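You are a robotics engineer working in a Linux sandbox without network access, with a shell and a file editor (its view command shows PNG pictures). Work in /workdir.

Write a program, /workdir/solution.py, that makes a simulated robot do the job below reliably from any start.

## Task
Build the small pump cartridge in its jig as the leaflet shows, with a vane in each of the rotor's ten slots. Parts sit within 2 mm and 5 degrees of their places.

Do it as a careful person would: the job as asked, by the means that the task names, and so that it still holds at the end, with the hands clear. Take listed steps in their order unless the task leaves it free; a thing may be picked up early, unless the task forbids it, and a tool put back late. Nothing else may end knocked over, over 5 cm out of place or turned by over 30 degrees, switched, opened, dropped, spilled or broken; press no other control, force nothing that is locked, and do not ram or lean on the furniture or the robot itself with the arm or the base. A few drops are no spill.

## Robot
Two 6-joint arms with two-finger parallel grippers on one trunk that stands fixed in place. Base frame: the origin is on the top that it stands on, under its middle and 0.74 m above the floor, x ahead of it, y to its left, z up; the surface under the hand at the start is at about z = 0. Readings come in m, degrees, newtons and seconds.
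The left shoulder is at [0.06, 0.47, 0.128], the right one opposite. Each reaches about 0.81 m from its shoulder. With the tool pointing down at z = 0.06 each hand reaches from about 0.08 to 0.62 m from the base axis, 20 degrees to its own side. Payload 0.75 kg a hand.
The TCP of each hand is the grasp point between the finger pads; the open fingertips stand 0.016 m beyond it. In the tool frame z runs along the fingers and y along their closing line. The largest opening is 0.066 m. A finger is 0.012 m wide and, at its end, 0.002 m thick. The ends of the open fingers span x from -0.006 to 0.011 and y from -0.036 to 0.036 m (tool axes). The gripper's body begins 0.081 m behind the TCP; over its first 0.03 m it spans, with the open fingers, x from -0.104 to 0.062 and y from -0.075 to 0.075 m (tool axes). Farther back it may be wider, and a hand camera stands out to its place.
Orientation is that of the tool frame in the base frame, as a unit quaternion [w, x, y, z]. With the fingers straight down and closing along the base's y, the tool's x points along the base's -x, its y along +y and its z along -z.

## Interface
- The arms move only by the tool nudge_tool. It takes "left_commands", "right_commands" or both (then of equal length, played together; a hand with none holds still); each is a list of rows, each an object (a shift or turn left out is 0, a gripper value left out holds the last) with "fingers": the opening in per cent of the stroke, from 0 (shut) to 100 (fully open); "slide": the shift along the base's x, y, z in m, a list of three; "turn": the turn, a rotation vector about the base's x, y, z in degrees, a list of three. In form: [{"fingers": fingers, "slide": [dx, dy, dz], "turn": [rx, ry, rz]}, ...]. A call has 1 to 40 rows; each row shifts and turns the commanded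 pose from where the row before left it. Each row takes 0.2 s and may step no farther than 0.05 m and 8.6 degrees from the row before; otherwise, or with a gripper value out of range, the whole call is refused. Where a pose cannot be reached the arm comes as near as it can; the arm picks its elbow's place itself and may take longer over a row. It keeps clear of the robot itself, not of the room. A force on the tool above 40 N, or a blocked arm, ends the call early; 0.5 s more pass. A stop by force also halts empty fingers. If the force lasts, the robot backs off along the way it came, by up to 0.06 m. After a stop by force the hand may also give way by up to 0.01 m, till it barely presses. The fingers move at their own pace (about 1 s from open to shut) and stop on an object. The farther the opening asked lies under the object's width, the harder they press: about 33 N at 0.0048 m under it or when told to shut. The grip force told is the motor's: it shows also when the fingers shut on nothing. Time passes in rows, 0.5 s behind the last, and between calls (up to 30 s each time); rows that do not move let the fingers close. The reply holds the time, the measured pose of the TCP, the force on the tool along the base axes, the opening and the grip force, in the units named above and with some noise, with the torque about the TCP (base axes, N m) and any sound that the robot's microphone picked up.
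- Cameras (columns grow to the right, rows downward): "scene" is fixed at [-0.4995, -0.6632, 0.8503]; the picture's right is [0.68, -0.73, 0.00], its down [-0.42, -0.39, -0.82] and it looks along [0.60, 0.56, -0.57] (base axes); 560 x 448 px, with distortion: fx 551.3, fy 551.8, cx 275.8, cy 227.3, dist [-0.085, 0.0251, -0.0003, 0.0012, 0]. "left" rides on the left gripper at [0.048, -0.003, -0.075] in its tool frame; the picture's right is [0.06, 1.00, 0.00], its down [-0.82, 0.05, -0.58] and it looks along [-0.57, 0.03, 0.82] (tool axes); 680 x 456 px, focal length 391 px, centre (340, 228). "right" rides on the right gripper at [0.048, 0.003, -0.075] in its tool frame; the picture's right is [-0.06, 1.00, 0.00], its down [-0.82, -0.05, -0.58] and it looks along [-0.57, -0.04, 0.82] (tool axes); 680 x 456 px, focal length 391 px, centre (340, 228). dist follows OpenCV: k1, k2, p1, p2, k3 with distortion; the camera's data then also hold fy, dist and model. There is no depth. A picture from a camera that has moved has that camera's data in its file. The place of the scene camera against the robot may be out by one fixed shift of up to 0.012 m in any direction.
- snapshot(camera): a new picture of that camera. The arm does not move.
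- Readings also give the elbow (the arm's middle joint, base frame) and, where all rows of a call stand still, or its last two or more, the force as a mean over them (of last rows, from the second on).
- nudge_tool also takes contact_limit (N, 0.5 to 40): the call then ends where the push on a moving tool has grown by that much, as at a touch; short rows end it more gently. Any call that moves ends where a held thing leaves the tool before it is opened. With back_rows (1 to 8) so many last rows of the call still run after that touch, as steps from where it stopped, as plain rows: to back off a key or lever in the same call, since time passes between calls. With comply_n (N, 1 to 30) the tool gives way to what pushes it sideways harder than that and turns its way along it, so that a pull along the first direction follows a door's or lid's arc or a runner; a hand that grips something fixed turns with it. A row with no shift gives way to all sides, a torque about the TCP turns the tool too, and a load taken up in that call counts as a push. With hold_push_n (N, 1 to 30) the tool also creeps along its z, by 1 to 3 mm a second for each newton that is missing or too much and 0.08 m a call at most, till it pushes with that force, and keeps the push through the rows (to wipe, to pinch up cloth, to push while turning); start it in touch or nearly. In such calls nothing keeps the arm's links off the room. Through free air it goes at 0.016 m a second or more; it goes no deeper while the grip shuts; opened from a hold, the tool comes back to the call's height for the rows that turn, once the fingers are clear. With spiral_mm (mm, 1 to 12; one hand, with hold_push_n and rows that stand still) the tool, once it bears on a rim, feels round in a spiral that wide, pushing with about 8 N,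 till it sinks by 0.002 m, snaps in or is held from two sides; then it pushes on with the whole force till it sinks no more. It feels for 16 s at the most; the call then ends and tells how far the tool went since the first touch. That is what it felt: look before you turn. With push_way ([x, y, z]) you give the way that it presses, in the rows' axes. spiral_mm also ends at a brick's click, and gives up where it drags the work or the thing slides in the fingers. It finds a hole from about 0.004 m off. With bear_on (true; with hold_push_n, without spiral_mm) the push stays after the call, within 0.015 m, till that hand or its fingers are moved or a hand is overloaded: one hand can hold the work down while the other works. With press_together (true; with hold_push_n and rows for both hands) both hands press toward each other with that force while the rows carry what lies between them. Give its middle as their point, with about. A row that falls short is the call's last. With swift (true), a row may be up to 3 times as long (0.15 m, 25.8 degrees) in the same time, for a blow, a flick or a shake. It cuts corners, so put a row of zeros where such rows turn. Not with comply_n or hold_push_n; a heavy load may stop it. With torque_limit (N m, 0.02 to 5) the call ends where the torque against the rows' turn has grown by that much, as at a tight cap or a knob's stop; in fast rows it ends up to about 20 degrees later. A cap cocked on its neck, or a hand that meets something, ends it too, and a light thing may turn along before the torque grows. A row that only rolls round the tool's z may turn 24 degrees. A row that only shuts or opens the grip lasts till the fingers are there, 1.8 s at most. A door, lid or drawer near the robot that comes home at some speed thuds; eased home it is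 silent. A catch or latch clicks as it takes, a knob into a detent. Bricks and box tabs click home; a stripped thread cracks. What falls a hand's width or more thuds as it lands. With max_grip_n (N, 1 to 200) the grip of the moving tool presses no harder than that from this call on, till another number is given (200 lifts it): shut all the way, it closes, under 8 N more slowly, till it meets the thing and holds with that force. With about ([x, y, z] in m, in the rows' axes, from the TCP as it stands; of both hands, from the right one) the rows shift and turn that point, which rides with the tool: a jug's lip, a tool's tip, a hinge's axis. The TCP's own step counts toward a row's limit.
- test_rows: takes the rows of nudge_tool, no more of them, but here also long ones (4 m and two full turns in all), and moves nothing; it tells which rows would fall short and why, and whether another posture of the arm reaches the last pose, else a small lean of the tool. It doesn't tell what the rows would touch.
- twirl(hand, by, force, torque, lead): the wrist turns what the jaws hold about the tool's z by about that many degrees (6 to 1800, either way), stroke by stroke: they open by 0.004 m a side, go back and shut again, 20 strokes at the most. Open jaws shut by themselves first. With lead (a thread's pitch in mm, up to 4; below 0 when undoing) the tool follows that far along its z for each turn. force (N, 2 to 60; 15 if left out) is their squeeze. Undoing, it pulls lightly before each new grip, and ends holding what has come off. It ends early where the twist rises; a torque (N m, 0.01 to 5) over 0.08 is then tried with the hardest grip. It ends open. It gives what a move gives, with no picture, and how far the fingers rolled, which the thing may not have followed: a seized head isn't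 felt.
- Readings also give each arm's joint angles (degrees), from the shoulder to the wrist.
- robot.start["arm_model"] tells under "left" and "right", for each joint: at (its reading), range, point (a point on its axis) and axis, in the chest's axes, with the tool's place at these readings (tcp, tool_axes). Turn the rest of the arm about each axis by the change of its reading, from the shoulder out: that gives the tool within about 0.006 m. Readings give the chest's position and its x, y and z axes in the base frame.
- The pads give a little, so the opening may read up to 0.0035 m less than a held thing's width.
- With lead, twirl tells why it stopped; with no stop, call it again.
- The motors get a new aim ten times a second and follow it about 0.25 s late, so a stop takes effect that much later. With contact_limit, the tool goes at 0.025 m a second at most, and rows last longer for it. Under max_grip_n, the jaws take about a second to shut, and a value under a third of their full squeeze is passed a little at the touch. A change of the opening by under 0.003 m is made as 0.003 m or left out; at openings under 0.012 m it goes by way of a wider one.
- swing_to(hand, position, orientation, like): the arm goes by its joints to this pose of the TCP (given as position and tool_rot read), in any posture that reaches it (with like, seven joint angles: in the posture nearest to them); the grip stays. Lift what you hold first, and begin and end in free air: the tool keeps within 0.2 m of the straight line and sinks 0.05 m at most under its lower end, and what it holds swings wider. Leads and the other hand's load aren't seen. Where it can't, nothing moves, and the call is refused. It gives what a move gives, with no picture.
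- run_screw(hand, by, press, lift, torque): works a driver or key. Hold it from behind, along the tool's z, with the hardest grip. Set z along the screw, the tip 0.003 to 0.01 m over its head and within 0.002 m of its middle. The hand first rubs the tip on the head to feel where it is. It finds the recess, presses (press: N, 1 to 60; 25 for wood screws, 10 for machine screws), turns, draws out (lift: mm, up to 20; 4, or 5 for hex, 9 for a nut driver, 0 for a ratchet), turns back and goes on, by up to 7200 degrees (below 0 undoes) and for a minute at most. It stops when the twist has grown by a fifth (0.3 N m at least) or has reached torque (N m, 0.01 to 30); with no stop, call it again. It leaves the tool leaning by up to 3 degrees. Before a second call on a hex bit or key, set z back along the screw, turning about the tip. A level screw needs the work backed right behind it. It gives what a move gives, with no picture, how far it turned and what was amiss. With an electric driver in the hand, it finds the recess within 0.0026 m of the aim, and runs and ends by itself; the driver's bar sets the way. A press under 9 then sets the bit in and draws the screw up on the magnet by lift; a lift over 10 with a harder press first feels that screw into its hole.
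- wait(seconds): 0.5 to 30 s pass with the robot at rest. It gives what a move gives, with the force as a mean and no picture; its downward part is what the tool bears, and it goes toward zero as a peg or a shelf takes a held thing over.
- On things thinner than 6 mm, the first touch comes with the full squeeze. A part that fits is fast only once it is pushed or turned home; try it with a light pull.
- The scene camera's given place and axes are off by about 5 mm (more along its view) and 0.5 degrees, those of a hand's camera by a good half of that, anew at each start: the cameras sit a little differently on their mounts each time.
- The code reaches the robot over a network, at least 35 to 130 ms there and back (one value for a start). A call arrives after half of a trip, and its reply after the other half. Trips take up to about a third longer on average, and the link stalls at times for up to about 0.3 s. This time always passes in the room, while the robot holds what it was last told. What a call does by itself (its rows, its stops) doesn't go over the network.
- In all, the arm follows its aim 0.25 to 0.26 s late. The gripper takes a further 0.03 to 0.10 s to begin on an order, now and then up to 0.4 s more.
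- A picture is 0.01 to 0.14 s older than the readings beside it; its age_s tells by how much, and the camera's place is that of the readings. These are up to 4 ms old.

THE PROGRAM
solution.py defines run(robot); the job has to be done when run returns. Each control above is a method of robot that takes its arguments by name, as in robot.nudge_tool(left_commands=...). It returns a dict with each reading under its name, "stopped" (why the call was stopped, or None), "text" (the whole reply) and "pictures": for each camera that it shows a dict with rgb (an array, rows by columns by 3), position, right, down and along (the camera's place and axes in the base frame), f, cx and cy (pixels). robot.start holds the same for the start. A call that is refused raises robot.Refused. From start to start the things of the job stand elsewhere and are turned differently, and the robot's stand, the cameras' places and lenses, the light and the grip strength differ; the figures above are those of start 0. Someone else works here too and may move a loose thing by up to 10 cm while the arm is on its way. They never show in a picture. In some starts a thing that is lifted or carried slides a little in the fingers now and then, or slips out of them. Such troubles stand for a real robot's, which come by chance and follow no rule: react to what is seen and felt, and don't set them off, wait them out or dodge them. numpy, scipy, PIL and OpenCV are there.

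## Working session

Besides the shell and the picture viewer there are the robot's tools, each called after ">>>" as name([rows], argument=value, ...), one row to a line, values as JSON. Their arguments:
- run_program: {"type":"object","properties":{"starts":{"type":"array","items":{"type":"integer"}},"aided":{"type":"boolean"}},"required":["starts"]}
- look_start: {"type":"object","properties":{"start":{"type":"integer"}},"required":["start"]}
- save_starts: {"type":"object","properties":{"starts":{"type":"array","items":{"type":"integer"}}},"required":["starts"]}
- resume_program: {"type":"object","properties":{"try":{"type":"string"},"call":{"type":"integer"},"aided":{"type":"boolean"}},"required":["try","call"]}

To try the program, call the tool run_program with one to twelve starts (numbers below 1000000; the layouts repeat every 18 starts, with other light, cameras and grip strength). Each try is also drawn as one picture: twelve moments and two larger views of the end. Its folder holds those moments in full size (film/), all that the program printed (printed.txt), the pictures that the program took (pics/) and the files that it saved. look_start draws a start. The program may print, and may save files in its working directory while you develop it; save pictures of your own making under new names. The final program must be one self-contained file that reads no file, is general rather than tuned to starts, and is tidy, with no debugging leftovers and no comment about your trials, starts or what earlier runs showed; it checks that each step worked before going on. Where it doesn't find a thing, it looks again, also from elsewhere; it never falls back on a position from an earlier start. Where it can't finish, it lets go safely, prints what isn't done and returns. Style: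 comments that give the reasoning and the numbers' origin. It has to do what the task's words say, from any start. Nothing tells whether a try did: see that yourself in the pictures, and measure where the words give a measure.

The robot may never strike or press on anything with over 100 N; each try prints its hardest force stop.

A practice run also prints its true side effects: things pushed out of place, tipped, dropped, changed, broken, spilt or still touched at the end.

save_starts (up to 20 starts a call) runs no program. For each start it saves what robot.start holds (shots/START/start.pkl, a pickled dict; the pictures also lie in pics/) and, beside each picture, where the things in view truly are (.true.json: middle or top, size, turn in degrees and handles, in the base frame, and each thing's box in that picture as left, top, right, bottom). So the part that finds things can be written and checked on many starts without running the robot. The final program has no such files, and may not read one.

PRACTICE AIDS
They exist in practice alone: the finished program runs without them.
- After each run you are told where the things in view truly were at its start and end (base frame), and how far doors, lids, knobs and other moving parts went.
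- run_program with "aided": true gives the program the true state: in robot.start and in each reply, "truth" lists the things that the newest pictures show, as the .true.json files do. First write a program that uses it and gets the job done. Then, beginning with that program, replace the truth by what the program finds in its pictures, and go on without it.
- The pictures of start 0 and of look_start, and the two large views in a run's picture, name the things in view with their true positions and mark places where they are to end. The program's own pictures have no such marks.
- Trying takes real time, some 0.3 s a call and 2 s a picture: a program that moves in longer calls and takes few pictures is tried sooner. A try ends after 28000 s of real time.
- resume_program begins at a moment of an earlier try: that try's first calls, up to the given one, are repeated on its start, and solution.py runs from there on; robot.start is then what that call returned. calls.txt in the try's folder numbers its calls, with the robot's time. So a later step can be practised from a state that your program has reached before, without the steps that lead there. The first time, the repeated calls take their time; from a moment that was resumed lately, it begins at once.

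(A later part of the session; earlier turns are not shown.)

```bash
cd /workdir && cat src/e_bench.py
```

```text
# ---------------------------------------------------------------- keeping track of the bench

ROUGH = [20, 20, 10, 4, 4, 10]      # slack of a fit before the arm is calibrated
LEVEL = [20, 20, 5, 0.7, 0.7, 10]   # and after, for a thing that stands on the bench
WIDE = (16, 12, 8, 6, 4, 3, 2, 2)   # reaches of a fit that may start 4 mm off
GOOD = 0.55                         # true fits score 0.5 to 0.9; wrong ones that a wide search turns up, 0.5 at most
FAIR = 0.42                         # where a thing is expected and missing, the fit scores under 0.3
STEEP, OBLIQUE = (10, -10, -28), (-10, -28)   # the tool's leans for looking, the best first
# Spots to look at, likely ones first; a picture from 330 mm shows about 130 mm round each.
SURVEY = {"left": [(260, 120), (260, 300), (110, 160), (390, 150), (390, 320), (110, 340), (260, 470), (400, 470)],
          "right": [(240, -100), (380, -50), (130, -150), (140, 0), (260, -250), (390, -250), (110, -320)]}
# What the gripper has to keep clear of: half sizes of a box, the radius of a rim round it, its top.
BULK = {"jig": (0, 0, 46, PIN_TOP), "rotor": (0, 0, 31, BODY), "ring": (0, 0, 46, BODY),
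        "cover": (0, 0, 46, BOSS_TOP), "block": (24, 62, 0, 38), "mast": (0, 0, 40, 500),
        "left base": (0, 0, 60, 180), "right base": (0, 0, 60, 180)}


class Bench:
    """Knows where things were last seen, and finds them again."""

    def __init__(self, robot):
        self.arms = [Arm(robot, "left"), Arm(robot, "right")]
        self.places = {f"{arm.side} base": at_height(pose(arm.chain.shoulder), 0) for arm in self.arms}
        self.places["mast"] = np.eye(4)
        self.active = None

    def park(self, arm):
        arm.play([])
        arm.travel(pose([250, 390 * arm.sign, 240], pointing_down(0)))

    def use(self, arm):
        """Sends the other arm out of the way."""
        if self.active is not arm:
            self.park(next(other for other in self.arms if other is not arm))
            self.active = arm
            if arm.jig is not None:
                self.places["jig"] = arm.jig
            arm.play([])

    def crowding(self, goal, opening, ignoring=()):
        """A cost for how near the gripper comes to things: 0 from 15 mm on, 60 at a touch.
        The leaflet leans back at the far side of the bench, so reaching there costs too."""
        hull = apply(goal, gripper_hull(opening))
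        total = 0.5 * max(0, (hull[:, 0] - 0.5 * hull[:, 2]).max() - 370)
        total += 4 * max(0, 15 - apply(goal, GRIPPER_BODY)[:, 2].min())
        for name, place in self.places.items():
            if name not in ignoring:
                *half, rim, top = BULK[name]
                local = apply(inv(place), hull)
                beside = np.linalg.norm(np.maximum(abs(local[:, :2]) - half, 0), axis=1) - rim
                gap = np.maximum(beside, local[:, 2] - top).min()
                total += 4 * max(0, 15 - gap) + 20 * max(0, -gap)
        return total

    def cost(self, arm, goal, opening=STROKE, ignoring=()):
        """How awkward a pose is, for the joints and for want of room."""
        return arm.strain(goal) + self.crowding(goal, opening, ignoring)

    def look_at(self, arm, point, distance, earlier=(), leans=STEEP):
        """A view of a point from a convenient pose, as unlike the earlier views as may be; or None."""
        options = []
        for lean, yaw in product(leans, range(0, 360, 30)):
            T = arm.aimed_at(point, distance, yaw, lean)
            apart = [norm(twist_to(T, view.tool) * [1, 1, 1, 0.5, 0.5, 0.5]) for view in earlier]
            cost = self.cost(arm, T)
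            if cost < 70:
                options.append((cost + 0.2 * abs(lean - leans[0]) - 0.3 * min(apart + [120]), T))
        if not options:
            return None
        self.use(arm)
        try:
            arm.travel(min(options, key=lambda option: option[0])[1], opening=STROKE)
        except Trouble:
            return None
        return arm.look()

    def views_of(self, arm, point, distances, leans=STEEP):
        """Views of a point, one after another as they are asked for, each from elsewhere."""
        views = []
        for distance in distances:
            view = self.look_at(arm, point, distance, views, leans)
            if view is not None:
                views.append(view)
                yield view

    def spot(self, view, shape, near, radius, slack, cell):
        """Notes a thing's place if the view shows most of it, standing within radius of a point.
        Ring, cover and plate share their outline and holes, so it must also fit better than those."""
        sighting = view.find(shape, level((*near[:2], 0), 0), radius, slack, count=4, cell=cell)
        if sighting.score < GOOD or sighting.seen < 0.45 * len(shape.edges):
            return False
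        if shape is RING or shape is COVER:
            for twin in (JIG, COVER if shape is RING else RING):
                if view.find(twin, at_height(upright(sighting.pose), 0), 50, slack, cell=cell).score > sighting.score:
                    return False
        self.places[shape.name] = sighting.pose if slack is LEVEL else upright(sighting.pose)
        return True

    def survey(self, shapes):
        """Looks over the bench, spot by spot, until all the shapes are found; then once more, from
        nearer and from other sides."""
        missing, earlier = list(shapes), []
        arms = sorted(self.arms, key=lambda arm: arm is not (self.active or self.arms[0]))
        for distance in (330, 270):
            for arm in arms:
                for x, y in SURVEY[arm.side]:
                    view = self.look_at(arm, np.array([x, y, 20.0]), distance, earlier if distance < 300 else ())
                    if view is not None:
                        earlier.append(view)
                        missing = [shape for shape in missing if not self.spot(view, shape, (x, y), 220, ROUGH, 2.0)]
                    if not missing:
                        return
        raise Trouble("cannot find the " + ", ".join(shape.name for shape in missing))

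    def locate(self, arm, shape, others=()):
        """Looks for a thing round its last place, as it may have been moved, or have fallen onto
        the others; then everywhere."""
        last = self.places[shape.name][:3, 3] * [1, 1, 0]
        for view in self.views_of(arm, last + UP * shape.faces[-1], (220, 300, 260)):
            if self.spot(view, shape, last, 130, LEVEL, 1.5):
                return
            if others:
                sighting = view.find_askew(shape, last, 110, range(0, 85, 14), others)
                print('askew', None if sighting.pose is None else P(sighting.pose), sighting.score, sighting.seen)  #D
                if sighting.score > GOOD:
                    self.places[shape.name] = sighting.pose
                    return
        self.survey([shape])

    def calibrate(self, arm, shape):
        """Looks at the jig from several sides to find the arm's joint offsets."""
        records = []
        for view in self.views_of(arm, apply(self.places["jig"], UP * shape.faces[-1]), (230, 200, 190, 200, 160)):
            sighting = view.find(shape, self.places["jig"], 60, ROUGH, yaw_range=12, count=2, cell=1.5)
            if sighting.score > FAIR:
                records.append((arm.reading, arm.angles, inv(view.tool) @ sighting.pose))
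                self.places["jig"] = arm.calibrate_joints(records)
        if len(records) < 3:
            raise Trouble(f"the {arm.side} camera does not show the jig well")
        arm.jig = self.places["jig"]
```

```bash
cd /workdir && cat src/f_parts.py
```

```text
# ---------------------------------------------------------------- putting one thing into another

PUSH = 7.0      # how far the command goes below a rim; the arm presses with about 1 N for each mm
ENTERED = 6.3   # this far below the rim, a part is in: the cover sinks by 9 mm on both pins, by 4.5 mm on one
HOVER = 35.0    # height of the fingertips above a thing for the last look before it is gripped
IN_HAND = [2, 2, 2, 3, 3, 3]
# The pins' chamfers catch a hole from 1.2 mm off, so spots 1.5 mm apart leave no gap.
SPOTS = [np.zeros(2)] + [polar(1.5, angle)[:2] for angle in range(0, 360, 60)]


def grasp_at(point, depth, yaw, lean):
    """The tool pose that has the pads reach depth below a point on a thing's top."""
    axes = pointing_down(yaw, lean)
    return pose(point - UP * depth / 2 - axes @ (FINGERTIP - UP * depth / 2), axes)


def reach_for(arm, goal, back, tolerance):
    """Brings the open fingers down on both sides of a thing, from the shift back."""
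    arm.come_down(pose(back) @ goal, 0.9)
    arm.come_down(goal, tolerance, tries=4)
    print('at grasp', twist_to(goal, arm.pose))  #D
    if arm.pose[2, 3] > goal[2, 3] + 3:
        arm.shunned.append(goal)
        raise Trouble("the fingers do not get down beside it")


def see_held(view, shape, held):
    """A held thing's pose in the tool frame. It can only have slid along the pads or turned between them."""
    slides = [(0, 0)] + [(down, turn) for down in (0, 4, 8) for turn in (0, 8, -8, 16, -16) if down or turn]
    best = Sighting(None, 0.0, 0)
    for down, turn in slides:
        slid = raised(view.tool @ pose(axes=rot([0, turn, 0])) @ held, -down)
        best = max(best, view.fit(shape, slid, IN_HAND, reaches=WIDE), key=lambda s: s.score)
        if best.score > GOOD:
            break
    if best.score < FAIR:
        raise Trouble("it does not sit in the fingers as it should")
    print('held', twist_to(np.eye(4), inv(view.tool @ held) @ best.pose))  #D
    return inv(view.tool) @ best.pose


def touch_down(arm, goal):
    """Lines up just above the pose at which a held thing meets its hole, and pushes lightly past it."""
    arm.come_down(raised(goal, 3), 0.6)
    print('  entry', twist_to(goal, arm.pose))  #D
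    arm.creep(twist_to(arm.pose, raised(goal, -PUSH)), step=1.5)


def feel_in(arm, rim, held):
    """Lowers a held part to the pose rim, where it meets the pins or the shaft. Each move scatters
    by about 0.6 mm, so where it stays on them it is slid round under a light push. Returns whether
    it went in."""
    touch_down(arm, rim @ inv(held))
    command = -PUSH
    for spot in np.repeat(SPOTS, 3, axis=0):
        miss = apply(rim, (*spot, 0)) - (arm.pose @ held)[:3, 3]
        print('  feel', spot, twist_to(np.eye(4), inv(rim) @ arm.pose @ held), arm.force)  #D
        if miss[2] > ENTERED:
            return True
        way = np.r_[miss[:2] * min(1.0, 1.5 / norm(miss[:2])), 0, 0, 0, 0] * (norm(miss[:2]) > 0.35)
        way += arm.slack(way)
        way[2] = min(0.0, -miss[2] - PUSH - command)
        command += way[2]
        count = int(max(norm(way[:2]) / 0.6, -way[2] / 1.5)) + 1
        arm.play([way / count] * count)
    return (arm.pose @ held)[2, 3] < rim[2, 3] - ENTERED


def sink(arm, height, push=2 * PUSH, command=np.inf):
    """Lets the tool down to a height, or until it bears on something with about push newtons, and
    returns how far it stays above. A slight rocking keeps a close fit from wedging."""
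    command = min(command, arm.pose[2, 3])
    for attempt in range(8):
        left = arm.pose[2, 3] - height
        print('  sink', round(left, 1), round(command - height, 1), PT(arm.pose), arm.force)  #D
        way = min(left, push, command - arm.pose[2, 3] + push)
        if left < 1 or way < 1:
            break
        count = int(way / 1.5) + 1
        rocking = [np.r_[0, 0, 0, polar(0.6 * (attempt > 1), 90 * row)] for row in range(4 * (count // 4))]
        rocking += [np.zeros(6)] * (count % 4)
        arm.play([np.r_[-UP * way / count, 0, 0, 0] + rock for rock in rocking])
        command -= way
    return arm.pose[2, 3] - height


# ---------------------------------------------------------------- rotor, ring and cover

# built: how it looks in its place; top, width: of what is gripped; depth: how far the fingertips
# reach below that top; opening: of the fingers before; seat: the height of its underside when built
# in; entry: the height at which it first meets the jig; release: how far above its seat it is let
# go (the finger in the ring's bore cannot pass the rotor; the others are pressed down lightly)
Part = namedtuple("Part", "shape built top width depth opening seat entry release")
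PARTS = {"rotor": Part(ROTOR, ROTOR, BODY, 62.0, 18.0, STROKE, PLATE_TOP, SHAFT_TOP - 2, -3.0),
         "ring": Part(RING, FILLED_RING, BODY, 12.9, 13.0, 30.0, PLATE_TOP, PIN_TOP, 15.0),
         "cover": Part(COVER, COVER, BOSS_TOP, 36.6, 11.0, 52.0, STACK_TOP, PIN_TOP, -3.0)}
Plan = namedtuple("Plan", "cost arm grasp turn")


def grasps_for(part):
    """Ways to hold a part, in its own frame. Rotor and boss are held across; the ring is too wide
    for that and is held by its wall. The tool may lean about the line along which it closes."""
    for lean in (0, 10, -10, 18, -18, 25, -25, 32, -32, 40, -40, 48, -48):
        for yaw in range(0, 360, 15):
            if part.shape is not RING:
                yield grasp_at(UP * part.top, part.depth, yaw, lean), 0.5 * abs(lean)
                continue
            for side in (-90, 90):
                way = polar(1, yaw + side)
                wall = (RING_RADIUS + cam_radius(yaw + side)) / 2
                yield grasp_at(UP * part.top + way * wall, part.depth, yaw, lean), 0.5 * abs(lean) + 6 * abs(way[0])


class Builder(Bench):
    """Puts the large parts on the plate."""

    def __init__(self, robot):
        super().__init__(robot)
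        self.built = {}     # name: the part's shape and its pose on the plate

    def stack(self, without=()):
        """The plate with what is built on it."""
        return combined([(PLATE, np.eye(4))] + [body for name, body in self.built.items() if name not in without])

    def ready(self, arm):
        self.use(arm)
        if arm.jig is None:
            self.calibrate(arm, self.stack() if self.built else JIG)

    def see_jig(self, view, others=(), loaded=False):
        """Renews the jig's place from a view, if that shows it well. The rotor may have turned, so
        it is left out as soon as the ring gives enough edges. Past a large part too little of the
        jig shows to tell its distance, so its height and tilt are then taken as known."""
        shape, jig = self.stack(["rotor"] if "ring" in self.built else []), upright(self.active.jig)
        slack = [3, 3, 0.15, 0.15, 0.15, 0.7] if loaded else [5, 5, 4, 0.7, 0.7, 1.5]
        if len(view.outline(shape, jig, others)[0]) < 60:
            return False
        sighting = view.fit(shape, jig, slack, others, WIDE)
        if sighting.score < GOOD:
            sighting = max(sighting, view.find(shape, jig, 20, slack, 7, others, count=3), key=lambda s: s.score)
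        if sighting.score < FAIR or sighting.seen < 50:
            return False
        self.places["jig"] = sighting.pose
        if not loaded:
            self.active.jig = sighting.pose
        return True

    def plan(self, part):
        """The best arm, grasp and turn for taking a part from its place to the jig."""
        place, jig, name = self.places[part.shape.name], self.places["jig"], part.shape.name
        best = Plan(np.inf, None, None, None)
        for arm in self.arms:
            if norm(place[:2, 3] - arm.chain.shoulder[:2]) > 700:
                continue
            for grasp, cost in grasps_for(part):
                cost += (arm is not self.active) * 5
                if cost < best.cost:
                    cost += self.cost(arm, place @ grasp, part.opening, [name])
                if cost < best.cost:
                    cost += arm.strain(at_height(place @ grasp, TRAVEL_HEIGHT), heavy=True)
                    cost += self.crowding(backed(place @ grasp, part.depth + HOVER), part.opening, [name]) / 2
                for turn in np.arange(90 if part.shape is ROTOR else 0, 450, part.shape.period):
                    if cost >= best.cost:
                        break
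                    goal = jig @ level(UP * part.seat, turn) @ grasp
                    if part.shape is ROTOR and abs((inv(jig) @ goal)[0, 1]) > 0.6:
                        continue    # the fingers would come down on the pins
                    total = (cost + self.cost(arm, goal, part.opening, [name, "jig"])
                             + arm.strain(at_height(goal, TRAVEL_HEIGHT), heavy=True))
                    if total < best.cost:
                        best = Plan(total, arm, grasp, turn)
        return best

    def take(self, part):
        """Finds a part and grips it. Returns the plan and the part's pose in the tool frame."""
        shape = part.shape
        arm = self.plan(part).arm or self.active
        self.ready(arm)
        self.locate(arm, shape, [(self.stack(), self.places["jig"])])
        plan = self.plan(part)
        arm = plan.arm
        if arm is None:
            raise Trouble("no arm reaches both it and the jig")
        self.ready(arm)
        print('PLAN', shape.name, plan.cost, arm.side, plan.turn, 'lean', 180 - tilt_of(plan.grasp))  #D
        arm.travel(backed(self.places[shape.name] @ plan.grasp, part.depth + HOVER), opening=part.opening)
        sighting = arm.look().find(shape, self.places[shape.name], 15, ROUGH, 5, [(self.stack(), self.places["jig"])])
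        if sighting.score < GOOD:
            raise Trouble("it is no longer where it was")
        reach_for(arm, sighting.pose @ plan.grasp, sighting.pose[:3, 2] * (part.depth + 5), 1.5)
        arm.take_hold(part.width)
        return plan, inv(arm.pose) @ sighting.pose

    def put(self, part, plan, held):
        """Carries the held part to the jig and lowers it to its seat."""
        arm, shape = plan.arm, part.shape

        def seat(height):
            return self.places["jig"] @ level(UP * height, plan.turn)

        def blindness(T):
            """The part hides the jig from right above it, so the jig is first seen from beside."""
            seen = view.foreseen(T).outline(self.stack(), self.places["jig"], [(shape, T @ held)])[0]
            return (self.cost(arm, T, ignoring=[shape.name]) + arm.strain(T, heavy=True) - min(len(seen), 200) / 2
                    + 0.5 * norm(((T @ held) - seat(0))[:2, 3]))

        def look():
            nonlocal held
            view = arm.look()
            held = see_held(view, shape, held)
            return self.see_jig(view, [(shape, view.tool @ held)], loaded=True)
        view = arm.look()
        asides = sorted((nudged(seat(PIN_TOP + 25) @ inv(held), np.r_[polar(far, angle), 0, 0, 0])
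                         for far in (45, 70, 100) for angle in range(0, 360, 30)), key=blindness)
        arm.lift(45)
        for aside in asides[:5]:
            try:
                arm.travel(aside)
                seen = look()
                arm.go(seat(PIN_TOP + 22) @ inv(held), speed=15)
                arm.come_down(seat(part.entry + 10) @ inv(held), 1.5, tries=2)
                if (look() or seen) and feel_in(arm, seat(part.entry), held):
                    if sink(arm, (seat(part.seat + part.release) @ inv(held))[2, 3]) < 5:
                        return
            except Halt:
                arm.play([])
            arm.lift(PIN_TOP + 20 - (arm.pose @ held)[2, 3])
        raise Trouble("it does not go in")

    def press(self, arm, point, height):
        """Pushes down with the shut fingertips from above a point until they are at a height."""
        goal = min((grasp_at(point, 0, yaw, lean) for lean in (0, -20) for yaw in range(0, 360, 30)),
                   key=lambda T: self.cost(arm, T, 0, ["jig"]))
        arm.travel(raised(goal, 25), opening=0.0)
        arm.come_down(raised(goal, 4), 1.0)
        sink(arm, goal[2, 3] + height - point[2])
        arm.lift(45)

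    def sits(self, part):
        """Looks whether a part sits in its place. One that hangs on the way there is pressed down."""
        arm, name, presses = self.active, part.shape.name, 0
        self.ready(arm)
        for view in self.views_of(arm, apply(arm.jig, UP * STACK_TOP), (170, 190, 170, 210)):
            jig = upright(arm.jig)
            sighting = best_of(part.built, [
                view.find(part.built, jig @ pose(UP * height), 8, [3, 3, 5, 2, 2, 10],
                          18 if part.shape is ROTOR else 7, [(self.stack(), jig)])
                for height in np.arange(part.seat, part.entry + 1, 7)])
            if sighting.score < FAIR:
                continue
            found = inv(jig) @ sighting.pose
            print('SEATED', name, P(found), sighting.score)  #D
            if found[2, 3] < part.seat + 3 and tilt_of(found) < 4:
                self.built[name] = part.built, level(UP * part.seat, yaw_of(found) if part.shape is ROTOR else 0)
                self.see_jig(view)
                return True
            if presses == 2 or found[2, 3] > part.entry - 4:
                break
            radius = {"rotor": 16, "ring": 40, "cover": 14}[name]
            point = max(apply(sighting.pose, [[0, y, part.top] for y in (-radius, radius)]), key=lambda p: p[2])
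            self.press(arm, point, jig[2, 3] + part.seat + part.top - 3)
            presses += 1
        return False

    def put_back(self, arm, source):
        """Sets a held thing down where it was taken, or failing that where the hand is."""
        try:
            arm.travel(raised(source, 30))
            arm.come_down(raised(source, 15), 0.6)
        finally:
            while arm.pose[2, 3] > source[2, 3] + 30 and sink(arm, arm.pose[2, 3] - 25) < 10:
                pass
            sink(arm, source[2, 3])

    def attempt(self, part):
        """One go at bringing a part to the jig. Its place is noted wherever it leaves the hand."""
        plan, held = self.take(part)
        source = plan.arm.pose
        try:
            self.put(part, plan, held)
        except Trouble:
            if plan.arm.holding:
                plan.arm.shunned.append(source)
                self.put_back(plan.arm, source)
            raise
        finally:
            self.places[part.shape.name] = at_height(upright(plan.arm.pose @ held), 0)

    def build_in(self, name):
        """Goes on until the part is seen in its place; even one that has slipped may have got there."""
        for _ in range(8):
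            with tolerating(f"The {name}"):
                self.attempt(PARTS[name])
            with tolerating(f"The {name}"):
                self.active.let_go(45)
                if norm((self.places[name] - self.places["jig"])[:2, 3]) < 30 and self.sits(PARTS[name]):
                    del self.places[name]
                    return
        raise Trouble(f"the {name} could not be built in")

    def turn_stack(self, arm, turn):
        """Turns the plate with all that is on it, by the cover's boss."""
        cover = PARTS["cover"]
        grasps = [(pose(UP * cover.seat) @ grasp, cost) for grasp, cost in grasps_for(cover)]
        grasp = min(grasps, key=lambda pair: pair[1] + self.cost(arm, arm.jig @ pair[0], cover.opening, ["jig"]))[0]
        arm.travel(backed(arm.jig @ grasp, cover.depth + HOVER), opening=cover.opening)
        self.see_jig(arm.look())
        reach_for(arm, arm.jig @ grasp, UP * (cover.depth + 5), 1.0)
        arm.take_hold(cover.width)
        plate, goal = inv(arm.pose) @ arm.jig, arm.jig @ level((0, 0, 0), turn)
        for _ in range(5):
            arm.creep(twist_to(arm.pose, goal @ inv(plate)) * [1, 1, 0, 0, 0, 1], step=1.5)
            print('turned', twist_to(goal, arm.pose @ plate), arm.force)  #D
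            if abs(yaw_of(inv(goal) @ arm.pose @ plate)) < 0.5:
                break
        arm.jig = self.places["jig"] = goal

    def square_up(self):
        """The plate turns freely in its jig, and a part that goes onto the pins may take it round
        by some degrees. From 2 degrees on it is turned back."""
        arm = self.active
        for view in self.views_of(arm, apply(arm.jig, UP * PLATE_TOP), (200, 220) * 4):
            if not self.see_jig(view):
                continue
            foot = view.find(FOOT, arm.jig, 3, [1, 1, 1, 0.3, 0.3, 10], 25, [(self.stack(), arm.jig)])
            if foot.score > FAIR and foot.seen >= 30:
                turn = yaw_of(inv(arm.jig) @ foot.pose)
                print('SQUARE', round(turn, 1))  #D
                if abs(turn) < 2:
                    return
                with tolerating("The plate"):
                    self.turn_stack(arm, turn)
                arm.let_go(45)
        raise Trouble("the plate is not seen to stand square in its jig")
```

```bash
cd /workdir && cat src/g_vanes.py src/i_run.py
```

```text
# ---------------------------------------------------------------- the vanes
# Every vane goes in at the same side of the ring, where the cam leaves the most room and the
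# slot lies in the arm's own plane, so that the shoulder's and elbow's errors run along the slot.
# The vane then serves as a handle to turn the next slot there.

VANE_GRIP = 8.0                    # how far the pads reach down a vane
VANE_OPENING = 16.0
SLOT_HOME = 25.6                   # radius of a vane's middle at the slot's foot
SLOTS = np.arange(10) * SLOT_PITCH
ALL_POCKETS = range(len(POCKETS))
# Its camera sees a held vane along the pads, and so cannot tell whether it has turned between them.
# Where it does not go in, its end is taken to lie off by these amounts in turn; a slot has 4 mm to spare.
GUESSES = (0, 0, -2.5, 2.5, 0, -5.5, 5.5, -2.5, 2.5, -8.5, 8.5)
LEANS = (-22, -15, -28, -34, -41, -47, -8, 0)   # leaning back, the camera sees under the fingers and the arm reaches farther
AWKWARD, FAR = 80.0, 300.0         # costs from which on a vane is hard to reach, and out of reach
# way: in which the rotor is turned; costs: of bringing a vane there, for each pocket
Station = namedtuple("Station", "arm bearing way costs")
# number, side: the pocket, and from where it is approached; slot: its bearing on the rotor;
# facing: the vane's bearing against the slot's; turn: of the rotor afterwards
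Move = namedtuple("Move", "cost number side lean slot facing turn")


def vane_grasp(lean):
    return grasp_at(UP * BODY, VANE_GRIP, 0, lean)


def aim_radius(angle):
    """Where a vane's middle goes in at a bearing in the jig: halfway from the slot's foot to the cam's chamfer."""
    return (SLOT_FOOT + cam_radius(angle) + 0.4) / 2


def in_slot(frame, slot, radius, height, facing):
    """A vane's pose at a slot's bearing. Facing 180, its x points inward and the camera stays outside."""
    return frame @ level(polar(radius, slot, height), slot + facing)


def as_gripped(arm, grasp, seen):
    """A vane's pose in the tool frame. The pads set its plane; only its place and turn in that
    plane are as they were seen."""
    offset = twist_to(np.eye(4), grasp @ inv(arm.pose) @ seen)
    return inv(grasp) @ nudged(np.eye(4), offset * [1, 0, 1, 0, 1, 0])


def feed(arm, shape, held, mouth, see, deepest=BODY):
    """Lowers a held vane into an opening until the fingertips are 5 mm above it; let go, it slides
    the rest. mouth() is the pose in which it meets the opening, and see(view, others) renews that.
    The push is too light to turn it between the pads, so it has gone in if the hand gets down.
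    Returns its pose in the tool frame and how deep it is."""
    for guess in GUESSES:
        hover = raised(mouth(), 10) @ inv(held)
        if norm(twist_to(arm.pose, hover)) > 20:
            arm.travel(raised(hover, 12))
        arm.come_down(hover, 2.0, tries=2)
        view = arm.look()
        vane = view.fit(shape, view.tool @ held, [0.03, 0.4, 0.03, 0.7, 0.05, 0.5])
        print('held', guess, twist_to(np.eye(4), inv(view.tool @ held) @ vane.pose))  #D
        seen = inv(view.tool) @ vane.pose if vane.score > FAIR else held
        if see(view, [(shape, view.tool @ seen)]):
            seen = seen @ pose([guess, 0, 0])
            goal = mouth() @ inv(seen)
            depth = min(deepest, apply(goal, gripper_hull(0))[:, 2].min() - mouth()[2, 3] - 5)
            touch_down(arm, goal)
            if sink(arm, goal[2, 3] - depth, PUSH, goal[2, 3] - PUSH) < 2.5:
                return seen, depth
        arm.lift(14 + (mouth() - arm.pose @ held)[2, 3])
    raise Trouble("it does not go in")


def slot_is_filled(view, rotor, slot):
    """An empty slot has under 0.7 of the brightness of the rotor's top beside it, a vane's end
    over 1.0. None if the view does not show the slot."""
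    inside = apply(rotor, [polar(radius, slot, BODY) for radius in np.arange(25, 29.1, 0.5)])
    beside = apply(rotor, [polar(radius, slot + off, BODY) for radius in (24, 26, 28) for off in (-14, 14)])
    if not view.unhidden(np.vstack([inside, beside]), [(PLATE, rotor @ pose(-UP * PLATE_TOP))]).all():
        return None
    inside, beside = (np.median(view.colours(view.project(points)[None]).mean(2)) for points in (inside, beside))
    print('   slot', slot, round(inside), round(beside))  #D
    return inside > 0.8 * beside


class VaneFitter(Builder):
    """Also brings the vanes from their block into the rotor's slots."""

    def __init__(self, robot):
        super().__init__(robot)
        self.stock = set(ALL_POCKETS)   # the pockets that hold a vane
        self.empty = list(SLOTS)        # bearings of the empty slots, on the rotor

    @property
    def rotor(self):
        return self.places["jig"] @ self.built["rotor"][1]

    @property
    def turned(self):
        return yaw_of(self.built["rotor"][1])

    def in_pocket(self, number, side=0):
        return self.places["block"] @ level(POCKETS[number], side)

    def over_pocket(self, number, side, lean):
        """The tool's pose for the last look at a vane; from a little behind, its faces show."""
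        return raised(backed(self.in_pocket(number, side) @ pose([-10, 0, 0]) @ vane_grasp(lean), HOVER - 15), 15)

    # ------------------------------------------------------------ taking stock

    def see_rotor(self, view, others=()):
        """Renews the jig's place, the rotor's turn on the shaft and its place within its bore's play."""
        if not self.see_jig(view, others):
            return False
        jig = self.places["jig"]
        expected, others = jig @ level(UP * PLATE_TOP, self.turned), [(self.stack(["rotor"]), jig), *others]
        sighting = best_of(ROTOR, [view.fit(ROTOR, expected, [0.5, 0.5, 0.5, 0.4, 0.4, 3], others),
                                   view.find(ROTOR, expected, 2, [0.5, 0.5, 0.5, 0.4, 0.4, 10], others=others)])
        if sighting.score > FAIR:
            self.built["rotor"] = ROTOR, inv(jig) @ sighting.pose
        return sighting.score > FAIR

    def see_block(self, view, others=()):
        """Renews the block's place, if the view shows it about where it was."""
        others = [(VANE, self.in_pocket(number)) for number in self.stock] + list(others)
        sighting = view.find(BLOCK, upright(self.places["block"]), 15, LEVEL, 4, others)
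        if sighting.score > GOOD:
            self.places["block"] = sighting.pose
        return sighting.score > GOOD

    def see_vane(self, view, number, side=0):
        """The vane in a pocket. It has play there, and may lean towards either face by 5 degrees."""
        return max((view.fit(VANE, self.in_pocket(number, side) @ pose(axes=rot([lean, 0, 0])),
                             [0.7, 0.7, 0.3, 0.5, 0.5, 2], [(BLOCK, self.places["block"])], (4, 3, 2, 2))
                    for lean in (0, -4, 4)), key=lambda s: s.score)

    def count_slots(self, arm):
        """Looks from above which of the ten slots are empty."""
        self.ready(arm)
        votes = {slot: [] for slot in SLOTS}
        for view in self.views_of(arm, apply(self.places["jig"], UP * STACK_TOP), (150, 160, 170, 180)):
            if self.see_rotor(view):
                for slot in SLOTS:
                    votes[slot] += [vote for vote in [slot_is_filled(view, self.rotor, slot)] if vote is not None]
            if all(abs(2 * sum(vote) - len(vote)) >= 2 for vote in votes.values()):
                break
        if not all(votes.values()):
            raise Trouble("the rotor's slots cannot be made out")
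        self.empty = [slot for slot in SLOTS if np.mean(votes[slot]) <= 0.5]

    def count_pockets(self, arm):
        """Finds the block and looks which pockets hold a vane. From over 20 degrees off the vertical,
        a full pocket scores 0.38 at the least and an empty one at the most; in doubt, the count stays."""
        self.locate(arm, BLOCK)
        unknown = set(ALL_POCKETS)
        for view in self.views_of(arm, apply(self.places["block"], UP * BLOCK_TOP), (200, 220, 200), OBLIQUE):
            if self.see_block(view):
                for number in sorted(unknown):
                    vane = self.see_vane(view, number)
                    oblique = unit((view.camera - vane.pose)[:3, 3])[2] < np.cos(np.radians(20))
                    if oblique and vane.seen >= 60 and not 0.3 < vane.score < FAIR:
                        unknown.remove(number)
                        self.stock = self.stock | {number} if vane.score > 0.3 else self.stock - {number}
            if not unknown:
                break
        print('STOCK', sorted(self.stock), 'unknown', unknown)  #D

    # ------------------------------------------------------------ planning

    def pocket_cost(self, arm, number, lean):
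        """How awkward it is to take a vane, and the side from which it is best done."""
        def cost(side):
            goal = self.in_pocket(number, side) @ vane_grasp(lean)
            return (self.cost(arm, goal, VANE_OPENING, ["block"]) + arm.strain(raised(goal, 50))
                    + self.cost(arm, self.over_pocket(number, side, lean), VANE_OPENING, ["block"]) / 2)
        return min((cost(side), side) for side in (0, 180))

    def slot_cost(self, arm, there, turn, lean, facing=180):
        """How awkward it is to put a vane in at a bearing in the jig, and to turn the rotor with it."""
        jig = self.places["jig"]
        entry = in_slot(jig, there, aim_radius(there), STACK_TOP + 20, facing) @ vane_grasp(lean)
        end = in_slot(jig, there + turn, SLOT_HOME, STACK_TOP - 10, facing) @ vane_grasp(lean)
        cost = sum(self.cost(arm, T, VANE_OPENING, ["jig"]) for T in (entry, end))
        if cost == np.inf or abs(arm.chain.solve(entry) - arm.chain.solve(end)).max() > 180:
            return np.inf
        askew = wrap(yaw_of(jig) + there - bearing(arm.chain.shoulder - jig[:3, 3]), 180)
        return cost + 0.3 * (abs(askew) + abs(wrap(there - 90, 180)) + abs(lean - LEANS[0])) + 30 * (facing == 0)

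    def choose_station(self):
        """Of the arms that reach an empty slot, the one with the bearing and way that suit the remaining vanes best."""
        options, empty = [], np.array(self.empty) + self.turned
        for arm in self.arms:
            pockets = np.array([[self.pocket_cost(arm, number, lean)[0] for lean in LEANS] for number in ALL_POCKETS])

            def costs_at(there, turn, facing=180):
                return (pockets + [self.slot_cost(arm, there, turn, lean, facing) for lean in LEANS]).min(1)
            if pockets.min() < FAR and any(costs_at(there, 0, facing).min() < FAR for facing in (180, 0) for there in empty):
                options += [Station(arm, side + off, way, costs_at(side + off, way * SLOT_PITCH))
                            for side, off, way in product((-90, 90), range(-30, 31, 10), (-1, 1))]
        options = [station for station in options if station.costs.min() < FAR]
        if not options:
            raise Trouble("no arm reaches both the vanes and the jig")
        stock = list(self.stock or ALL_POCKETS)
        return min(options, key=lambda station: np.minimum(station.costs[stock], 2 * AWKWARD).mean()
                   + 0.3 * abs(wrap(empty - station.bearing)).min())

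    def choose_move(self, station):
        """The easiest way of bringing a vane into an empty slot: best into one at the station, and
        with the turn that brings the next one there."""
        arm, best = station.arm, Move(FAR, *[None] * 6)
        pockets = {lean: min((*self.pocket_cost(arm, number, lean), number) for number in self.stock) for lean in LEANS}
        to_station = {slot: wrap(station.bearing - self.turned - slot) for slot in self.empty}
        for slot in sorted(self.empty, key=lambda slot: abs(to_station[slot])):
            wanted = min((turn for other, turn in to_station.items() if other != slot),
                         key=lambda turn: abs(turn - station.way * SLOT_PITCH / 2), default=0)
            wanted = np.clip(wanted, -1.5 * SLOT_PITCH, 1.5 * SLOT_PITCH)
            for lean, facing, turn in product(LEANS, (180, 0), (wanted, 0)):
                cost, side, number = pockets[lean]
                cost += 0.6 * abs(to_station[slot]) + 2 * abs(wanted - turn)
                if cost < best.cost:
                    cost += self.slot_cost(arm, slot + self.turned, turn, lean, facing)
                if cost < best.cost:
                    best = Move(cost, number, side, lean, slot, facing, turn)
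        if best.number is None:
            raise Trouble("one of them is out of reach")
        return best

    # ------------------------------------------------------------ one vane

    def take_vane(self, arm, number, side, lean):
        """Grips the vane in a pocket and returns its pose in the tool frame."""
        grasp = vane_grasp(lean)
        arm.travel(self.over_pocket(number, side, lean), opening=VANE_OPENING)
        view = arm.look()
        if not self.see_block(view):
            raise Trouble("the block is no longer where it was")
        self.stock.remove(number)
        vane, pocket = self.see_vane(view, number, side), self.in_pocket(number, side)
        if vane.score < FAIR:
            raise Trouble("its pocket is empty")
        standing = nudged(pocket, twist_to(pocket, vane.pose) * [1, 1, 1, 0, 0, 1])   # as the pads will set it up
        reach_for(arm, standing @ grasp, UP * (VANE_GRIP + 5), 0.8)
        arm.take_hold(VANE_THICKNESS)
        return as_gripped(arm, grasp, standing)

    def pocket(self, arm, shape, held, number, side):
        """Stands a held vane in a pocket."""
        feed(arm, shape, held, lambda: raised(self.in_pocket(number, side), BLOCK_TOP - POCKETS[number][2]),
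             self.see_block, deepest=10)
        arm.let_go(30)
        self.stock.add(number)

    def relay(self, station):
        """Moves vanes into handier pockets, with either arm, where that is easier than bringing
        them straight to the station. Returns whether it moved any."""
        def easiest(arm, number):
            return min((taking + placing + station.costs[pocket], lean, side, pocket, pocket_side)
                       for lean in LEANS for taking, side in [self.pocket_cost(arm, number, lean)]
                       for pocket in set(ALL_POCKETS) - self.stock
                       for placing, pocket_side in [self.pocket_cost(arm, pocket, lean)])
        before = set(self.stock)
        for number in sorted(self.stock, key=lambda number: -station.costs[number])[:len(POCKETS) - len(self.stock)]:
            arm = min(self.arms, key=lambda arm: easiest(arm, number))
            if easiest(arm, number)[0] >= min(FAR, station.costs[number]):
                continue
            if arm is not self.active:
                self.ready(arm)
                self.locate(arm, BLOCK)
            _, lean, side, pocket, pocket_side = easiest(arm, number)
            print('RELAY', arm.side, number, _, lean, side, pocket, pocket_side)  #D
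            held = self.take_vane(arm, number, side, lean)
            arm.lift(45)
            self.pocket(arm, VANE, held, pocket, pocket_side)
        return self.stock != before

    def turn_rotor(self, arm, move, held, depth):
        """Leads the vane round, and inward to its slot's foot so that it stays off the cam."""
        def tool_at(turn, radius):
            return in_slot(self.rotor, move.slot + turn, radius, BODY - depth, move.facing) @ inv(held)
        poses = list(map(tool_at, np.linspace(0, move.turn, 13),
                         np.linspace(aim_radius(move.slot + self.turned), SLOT_HOME, 13)))
        twists = [twist_to(a, b) for a, b in zip(poses, poses[1:])]
        arm.play([arm.slack(twists[0])] + twists)
        print('turned', twist_to(np.eye(4), inv(poses[-1] @ held) @ arm.pose @ held), arm.force)  #D
        if sink(arm, poses[-1][2, 3] + 3, PUSH) > 5:   # far out, the joints' play may lift the hand on the way
            raise Trouble("it has come out of its slot")
        # Friction keeps the arm about 2 mm short of its command.
        arm.creep(twist_to(arm.pose, tool_at(move.turn, SLOT_HOME - 2)) * [1, 1, 0, 0, 0, 1], step=1.5)
        print('turned', twist_to(np.eye(4), inv(poses[-1] @ held) @ arm.pose @ held), arm.force)  #D
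        self.built["rotor"] = ROTOR, self.built["rotor"][1] @ level((0, 0, 0), move.turn)

    def fit_vane(self, arm, move):
        """Brings a vane from its pocket into a slot, turns the rotor on with it, and looks whether it is in."""
        def mouth():
            return in_slot(self.rotor, move.slot, aim_radius(move.slot + self.turned), BODY, move.facing)
        print('VANE', move, round(move.slot + self.turned))  #D
        held = self.take_vane(arm, move.number, move.side, move.lean)
        try:
            arm.lift(45)
            held, depth = feed(arm, VANE, held, mouth, self.see_rotor)
            self.turn_rotor(arm, move, held, depth)
        except Trouble:
            if arm.holding:
                self.pocket(arm, VANE, held, move.number, move.side)
            raise
        arm.let_go(30)
        view = arm.look()
        if self.see_rotor(view) and slot_is_filled(view, self.rotor, move.slot):
            self.empty.remove(move.slot)
            return
        before = len(self.empty)
        self.count_slots(arm)
        if len(self.empty) >= before:
            raise Trouble("it has not ended up in its slot")


# ---------------------------------------------------------------- the job

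def run(robot):
    """The leaflet's steps in their order; its first, the plate, is in the jig already."""
    cell = Assembler(robot)
    steps = [("finding the parts", lambda: cell.survey([JIG, ROTOR, RING, COVER, BLOCK])),
             ("the rotor", lambda: cell.build_in("rotor")),
             ("the cam ring", lambda: cell.build_in("ring")),
             ("the vanes", cell.fit_vanes),
             ("the cover", lambda: cell.build_in("cover")),
             ("setting the plate square", cell.square_up)]
    try:
        while steps:
            steps[0][1]()
            del steps[0]
        print("The pump cartridge is built.")
    except Trouble as trouble:
        print(f"Not done: {', '.join(name for name, _ in steps)}, as {trouble}.")
    for arm in cell.arms:
        with tolerating(f"Not done: drawing the {arm.side} hand back"):
            cell.park(arm)
```

```bash
cd /workdir && cat src/h_strays.py
```

```text
# ---------------------------------------------------------------- a vane that has fallen
# It lies flat and can only be taken by its edges. Taken near one end with the hand leaning far
# back, it hangs upright once the hand has tipped forward by a right angle; it is then stood in a
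# pocket. Where there is no room for leaning, it is first taken from above and laid somewhere clear.

EDGE_OPENING = 20.0
ON_END = pose([BODY / 2, 0, VANE_THICKNESS / 2], rot([0, -90, 0]))   # EDGEWISE's frame in that of LYING
ROOMY = 40.0                               # up to this cost, the gripper passes everything by 5 mm or more
ON_ITS_BED = [10, 10, 0.1, 0.3, 0.1, 10]   # so small a thing tells its distance badly, so its height is taken as known
CLEARINGS = [level((x, y, 0), yaw) for x, y, yaw in product(range(140, 341, 50), range(-300, 301, 50), range(0, 360, 45))]


def edge_grasp(lean, along):
    """Has the pads' lowest corner that far along a lying vane, on what it lies on."""
    axes = pointing_down(0, lean)
    return pose([along, 0, 0] - axes @ (FINGERTIP + [5, 0, 0]), axes)


FLAT_GRASP = edge_grasp(-45, -10)


def both_ends(lying):
    return lying, lying @ level((0, 0, 0), 180)


def is_solid(points, bodies):
    return np.any([shape.solid(apply(inv(T), points)) for shape, T in bodies], axis=0)


def is_vane(view, sighting, score):
    """The block's corners and pockets also fit a lying vane's outline, but they are deep blue."""
    if sighting.score < score or sighting.seen < 50:
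        return False
    face = apply(sighting.pose, [[x, 0, VANE_THICKNESS] for x in range(-14, 15, 2)])
    colour = np.median(view.colours(view.project(face)[None])[0], axis=0)
    return colour.min() > 0.62 * colour.max()   # steel has over 0.8, the block under 0.5


class Assembler(VaneFitter):
    """Also picks up fallen vanes, and sees to it that every slot ends up filled."""

    def bodies(self):
        jig = self.places["jig"]
        return [(self.stack(), jig), (FOOT, jig), (BLOCK, self.places["block"]),
                *((VANE, self.in_pocket(number)) for number in self.stock)]

    def strays_in(self, view, point):
        """What looks like a lying vane, on the stack, the jig's foot, the block or the bench; the likeliest first."""
        jig, block, others = upright(self.places["jig"]), upright(self.places["block"]), self.bodies()
        bench = level((*point[:2], jig[2, 3]), 0)
        beds = (raised(jig, STACK_TOP), 46), (raised(jig, JIG_TOP), 80), (raised(block, BLOCK_TOP), 80), (bench, 170)
        sightings = [view.fit(LYING, guess, ON_ITS_BED, others) for bed, radius in beds
                     for _, guess in view.search(LYING, bed, radius, np.arange(0, 180, 6), 4, 1.0)
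                     if (bed is bench or is_solid(apply(guess, -2 * UP), others)) and has_room(LYING, guess, others)]
        return sorted((s for s in sightings if is_vane(view, s, FAIR)), key=lambda s: -s.score)

    def find_stray(self, points):
        """The pose of a vane that lies near one of the points, or None. So small an outline also fits
        on other things, so it has to show again in a close view from elsewhere."""
        for point in points:
            arm = min(self.arms, key=lambda arm: norm((point - arm.chain.shoulder)[:2]) - 150 * (arm is self.active))
            self.ready(arm)
            for view in self.views_of(arm, point, (220, 250)):
                for sighting in self.strays_in(view, point)[:2]:
                    print('STRAY?', P(sighting.pose), sighting.score)  #D
                    close = self.look_at(arm, sighting.pose[:3, 3], 160, [view])
                    if close is not None:
                        sighting = close.find(LYING, upright(sighting.pose), 8, ON_ITS_BED, 8, self.bodies())
                        if is_vane(close, sighting, GOOD):
                            return upright(sighting.pose)
        return None

    def pick_up(self, arm, lying, grasp):
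        """Takes a lying vane with the fingertips resting lightly beside it. Returns its pose in the tool frame."""
        def seen(near, radius):
            sighting = arm.look().find(LYING, near, radius, ON_ITS_BED, 8, self.bodies(), count=3)
            if sighting.score < FAIR:
                raise Trouble("it is no longer where it was")
            return upright(sighting.pose)
        self.ready(arm)
        arm.travel(backed(lying @ pose([-10, 0, 0]) @ grasp, HOVER), opening=EDGE_OPENING)
        lying = seen(lying, 30)
        for tries_left in (2, 1, 0):
            arm.come_down(raised(lying @ grasp, 12), 1.5)
            touch_down(arm, lying @ grasp)
            # The fingertips now rest on its bed, which tells its true height.
            lying = seen(raised(lying, (arm.pose - lying @ grasp)[2, 3]), 10)
            print('touched', twist_to(lying @ grasp, arm.pose), arm.force)  #D
            if norm((arm.pose - lying @ grasp)[:2, 3]) < 3 or not tries_left:
                break
            arm.lift(16)
        arm.take_hold(VANE_WIDTH)
        held = as_gripped(arm, grasp, lying)
        arm.lift(45)
        return held

    def move_clear(self, lying, stander):
        """Lays a vane where the arm that is to stand it up has room to lean, and returns that place."""
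        def awkwardness(arm, end, grasp):
            tips = apply(end @ grasp, list(product((-3, 3, 10), (-14, -10, 10, 14), (8, 13))))
            return self.cost(arm, end @ grasp, EDGE_OPENING, ["jig", "block"]) + 20 * is_solid(tips, self.bodies()).sum()
        grasps = [edge_grasp(lean, along) for lean, along in product((0, -20), (-5, -14, 4))]
        arm, lying, grasp = min(product(self.arms, both_ends(lying), grasps), key=lambda way: awkwardness(*way))
        spots = [(cost + self.cost(arm, end @ grasp, EDGE_OPENING) + 0.02 * norm((end - lying)[:3, 3]), end)
                 for spot in CLEARINGS for cost in [self.cost(stander, spot @ FLAT_GRASP)] if cost < ROOMY / 2
                 for end in both_ends(spot)]
        cost, spot = min(spots, key=lambda pair: pair[0], default=(np.inf, None))
        if cost > ROOMY:
            raise Trouble("there is no clear place for it within reach")
        print('CLEAR', arm.side, P(spot), cost, awkwardness(arm, lying, grasp))  #D
        self.pick_up(arm, lying, grasp)
        self.put_back(arm, raised(spot, arm.jig[2, 3] - 2) @ grasp)
        arm.let_go(40)
        return spot[:3, 3]

    def tipped_cost(self, arm, number, side):
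        """How awkward it is to stand a vane that is held by its edges in a pocket."""
        goal = self.in_pocket(number, side) @ inv(ON_END) @ FLAT_GRASP
        return self.cost(arm, goal, EDGE_OPENING, ["block"]) + arm.strain(raised(goal, 50))

    def rescue(self, lying):
        """Brings a lying vane back into the block. While no free pocket is within reach, it is only laid clear."""
        arm, number, side = min(product(self.arms, set(ALL_POCKETS) - self.stock, (-90, 90)),
                                key=lambda way: self.tipped_cost(*way))
        if self.tipped_cost(arm, number, side) > ROOMY:
            self.move_clear(lying, self.active)
            return
        for _ in range(3):
            end = min(both_ends(lying), key=lambda end: self.cost(arm, end @ FLAT_GRASP, EDGE_OPENING))
            print('RESCUE', arm.side, P(end), self.cost(arm, end @ FLAT_GRASP, EDGE_OPENING), number, side, self.tipped_cost(arm, number, side))  #D
            if self.cost(arm, end @ FLAT_GRASP, EDGE_OPENING) < ROOMY:
                self.pocket(arm, EDGEWISE, self.pick_up(arm, end, FLAT_GRASP) @ ON_END, number, side)
                return
            lying = self.find_stray([self.move_clear(lying, arm)])
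            if lying is None:
                break
        raise Trouble("it does not lie as it was laid")

    def gather(self, points):
        """Counts the pockets anew. If a vane is missing, looks for it round the points and takes
        it back. Returns False if it stays missing."""
        self.count_pockets(self.active)
        if len(self.stock) >= len(self.empty):
            return True
        lying = self.find_stray(points)
        if lying is not None:
            self.rescue(lying)
        return lying is not None

    def fill_slots(self):
        """Fits the vanes that stand in the block."""
        station = self.choose_station()
        for _ in range(2):   # the arms see things a little apart, so the choice is made again with the arm's own view
            arm = station.arm
            self.ready(arm)
            self.count_pockets(arm)
            station = self.choose_station()
            print('STATION', station.arm.side, station[1:])  #D
            if station.arm is arm:
                break
        self.ready(station.arm)
        while self.empty and self.stock:
            if station.costs[list(self.stock)].min() > AWKWARD and self.relay(station):
                return
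            self.fit_vane(station.arm, self.choose_move(station))

    def fit_vanes(self):
        """Goes on until all ten slots are seen to be filled."""
        everywhere, mishaps = [np.array([x, y, 0.0]) for x, y in SURVEY["right"] + SURVEY["left"]], []
        for _ in range(14):
            with tolerating("The vanes"):
                if mishaps:
                    self.gather(mishaps)
                self.count_slots(self.active)
                print('EMPTY', len(self.empty))  #D
                if not self.empty:
                    return
                if not self.stock and not self.gather(everywhere):
                    break
                self.fill_slots()
                mishaps = []
                continue
            mishaps = [self.active.pose[:3, 3] * [1, 1, 0]]
            with tolerating("The vanes"):
                if self.active.holding:
                    sink(self.active, self.active.pose[2, 3] - 20, PUSH)
                self.active.let_go(40)
        raise Trouble(f"{len(self.empty)} of the slots could not be filled")
```

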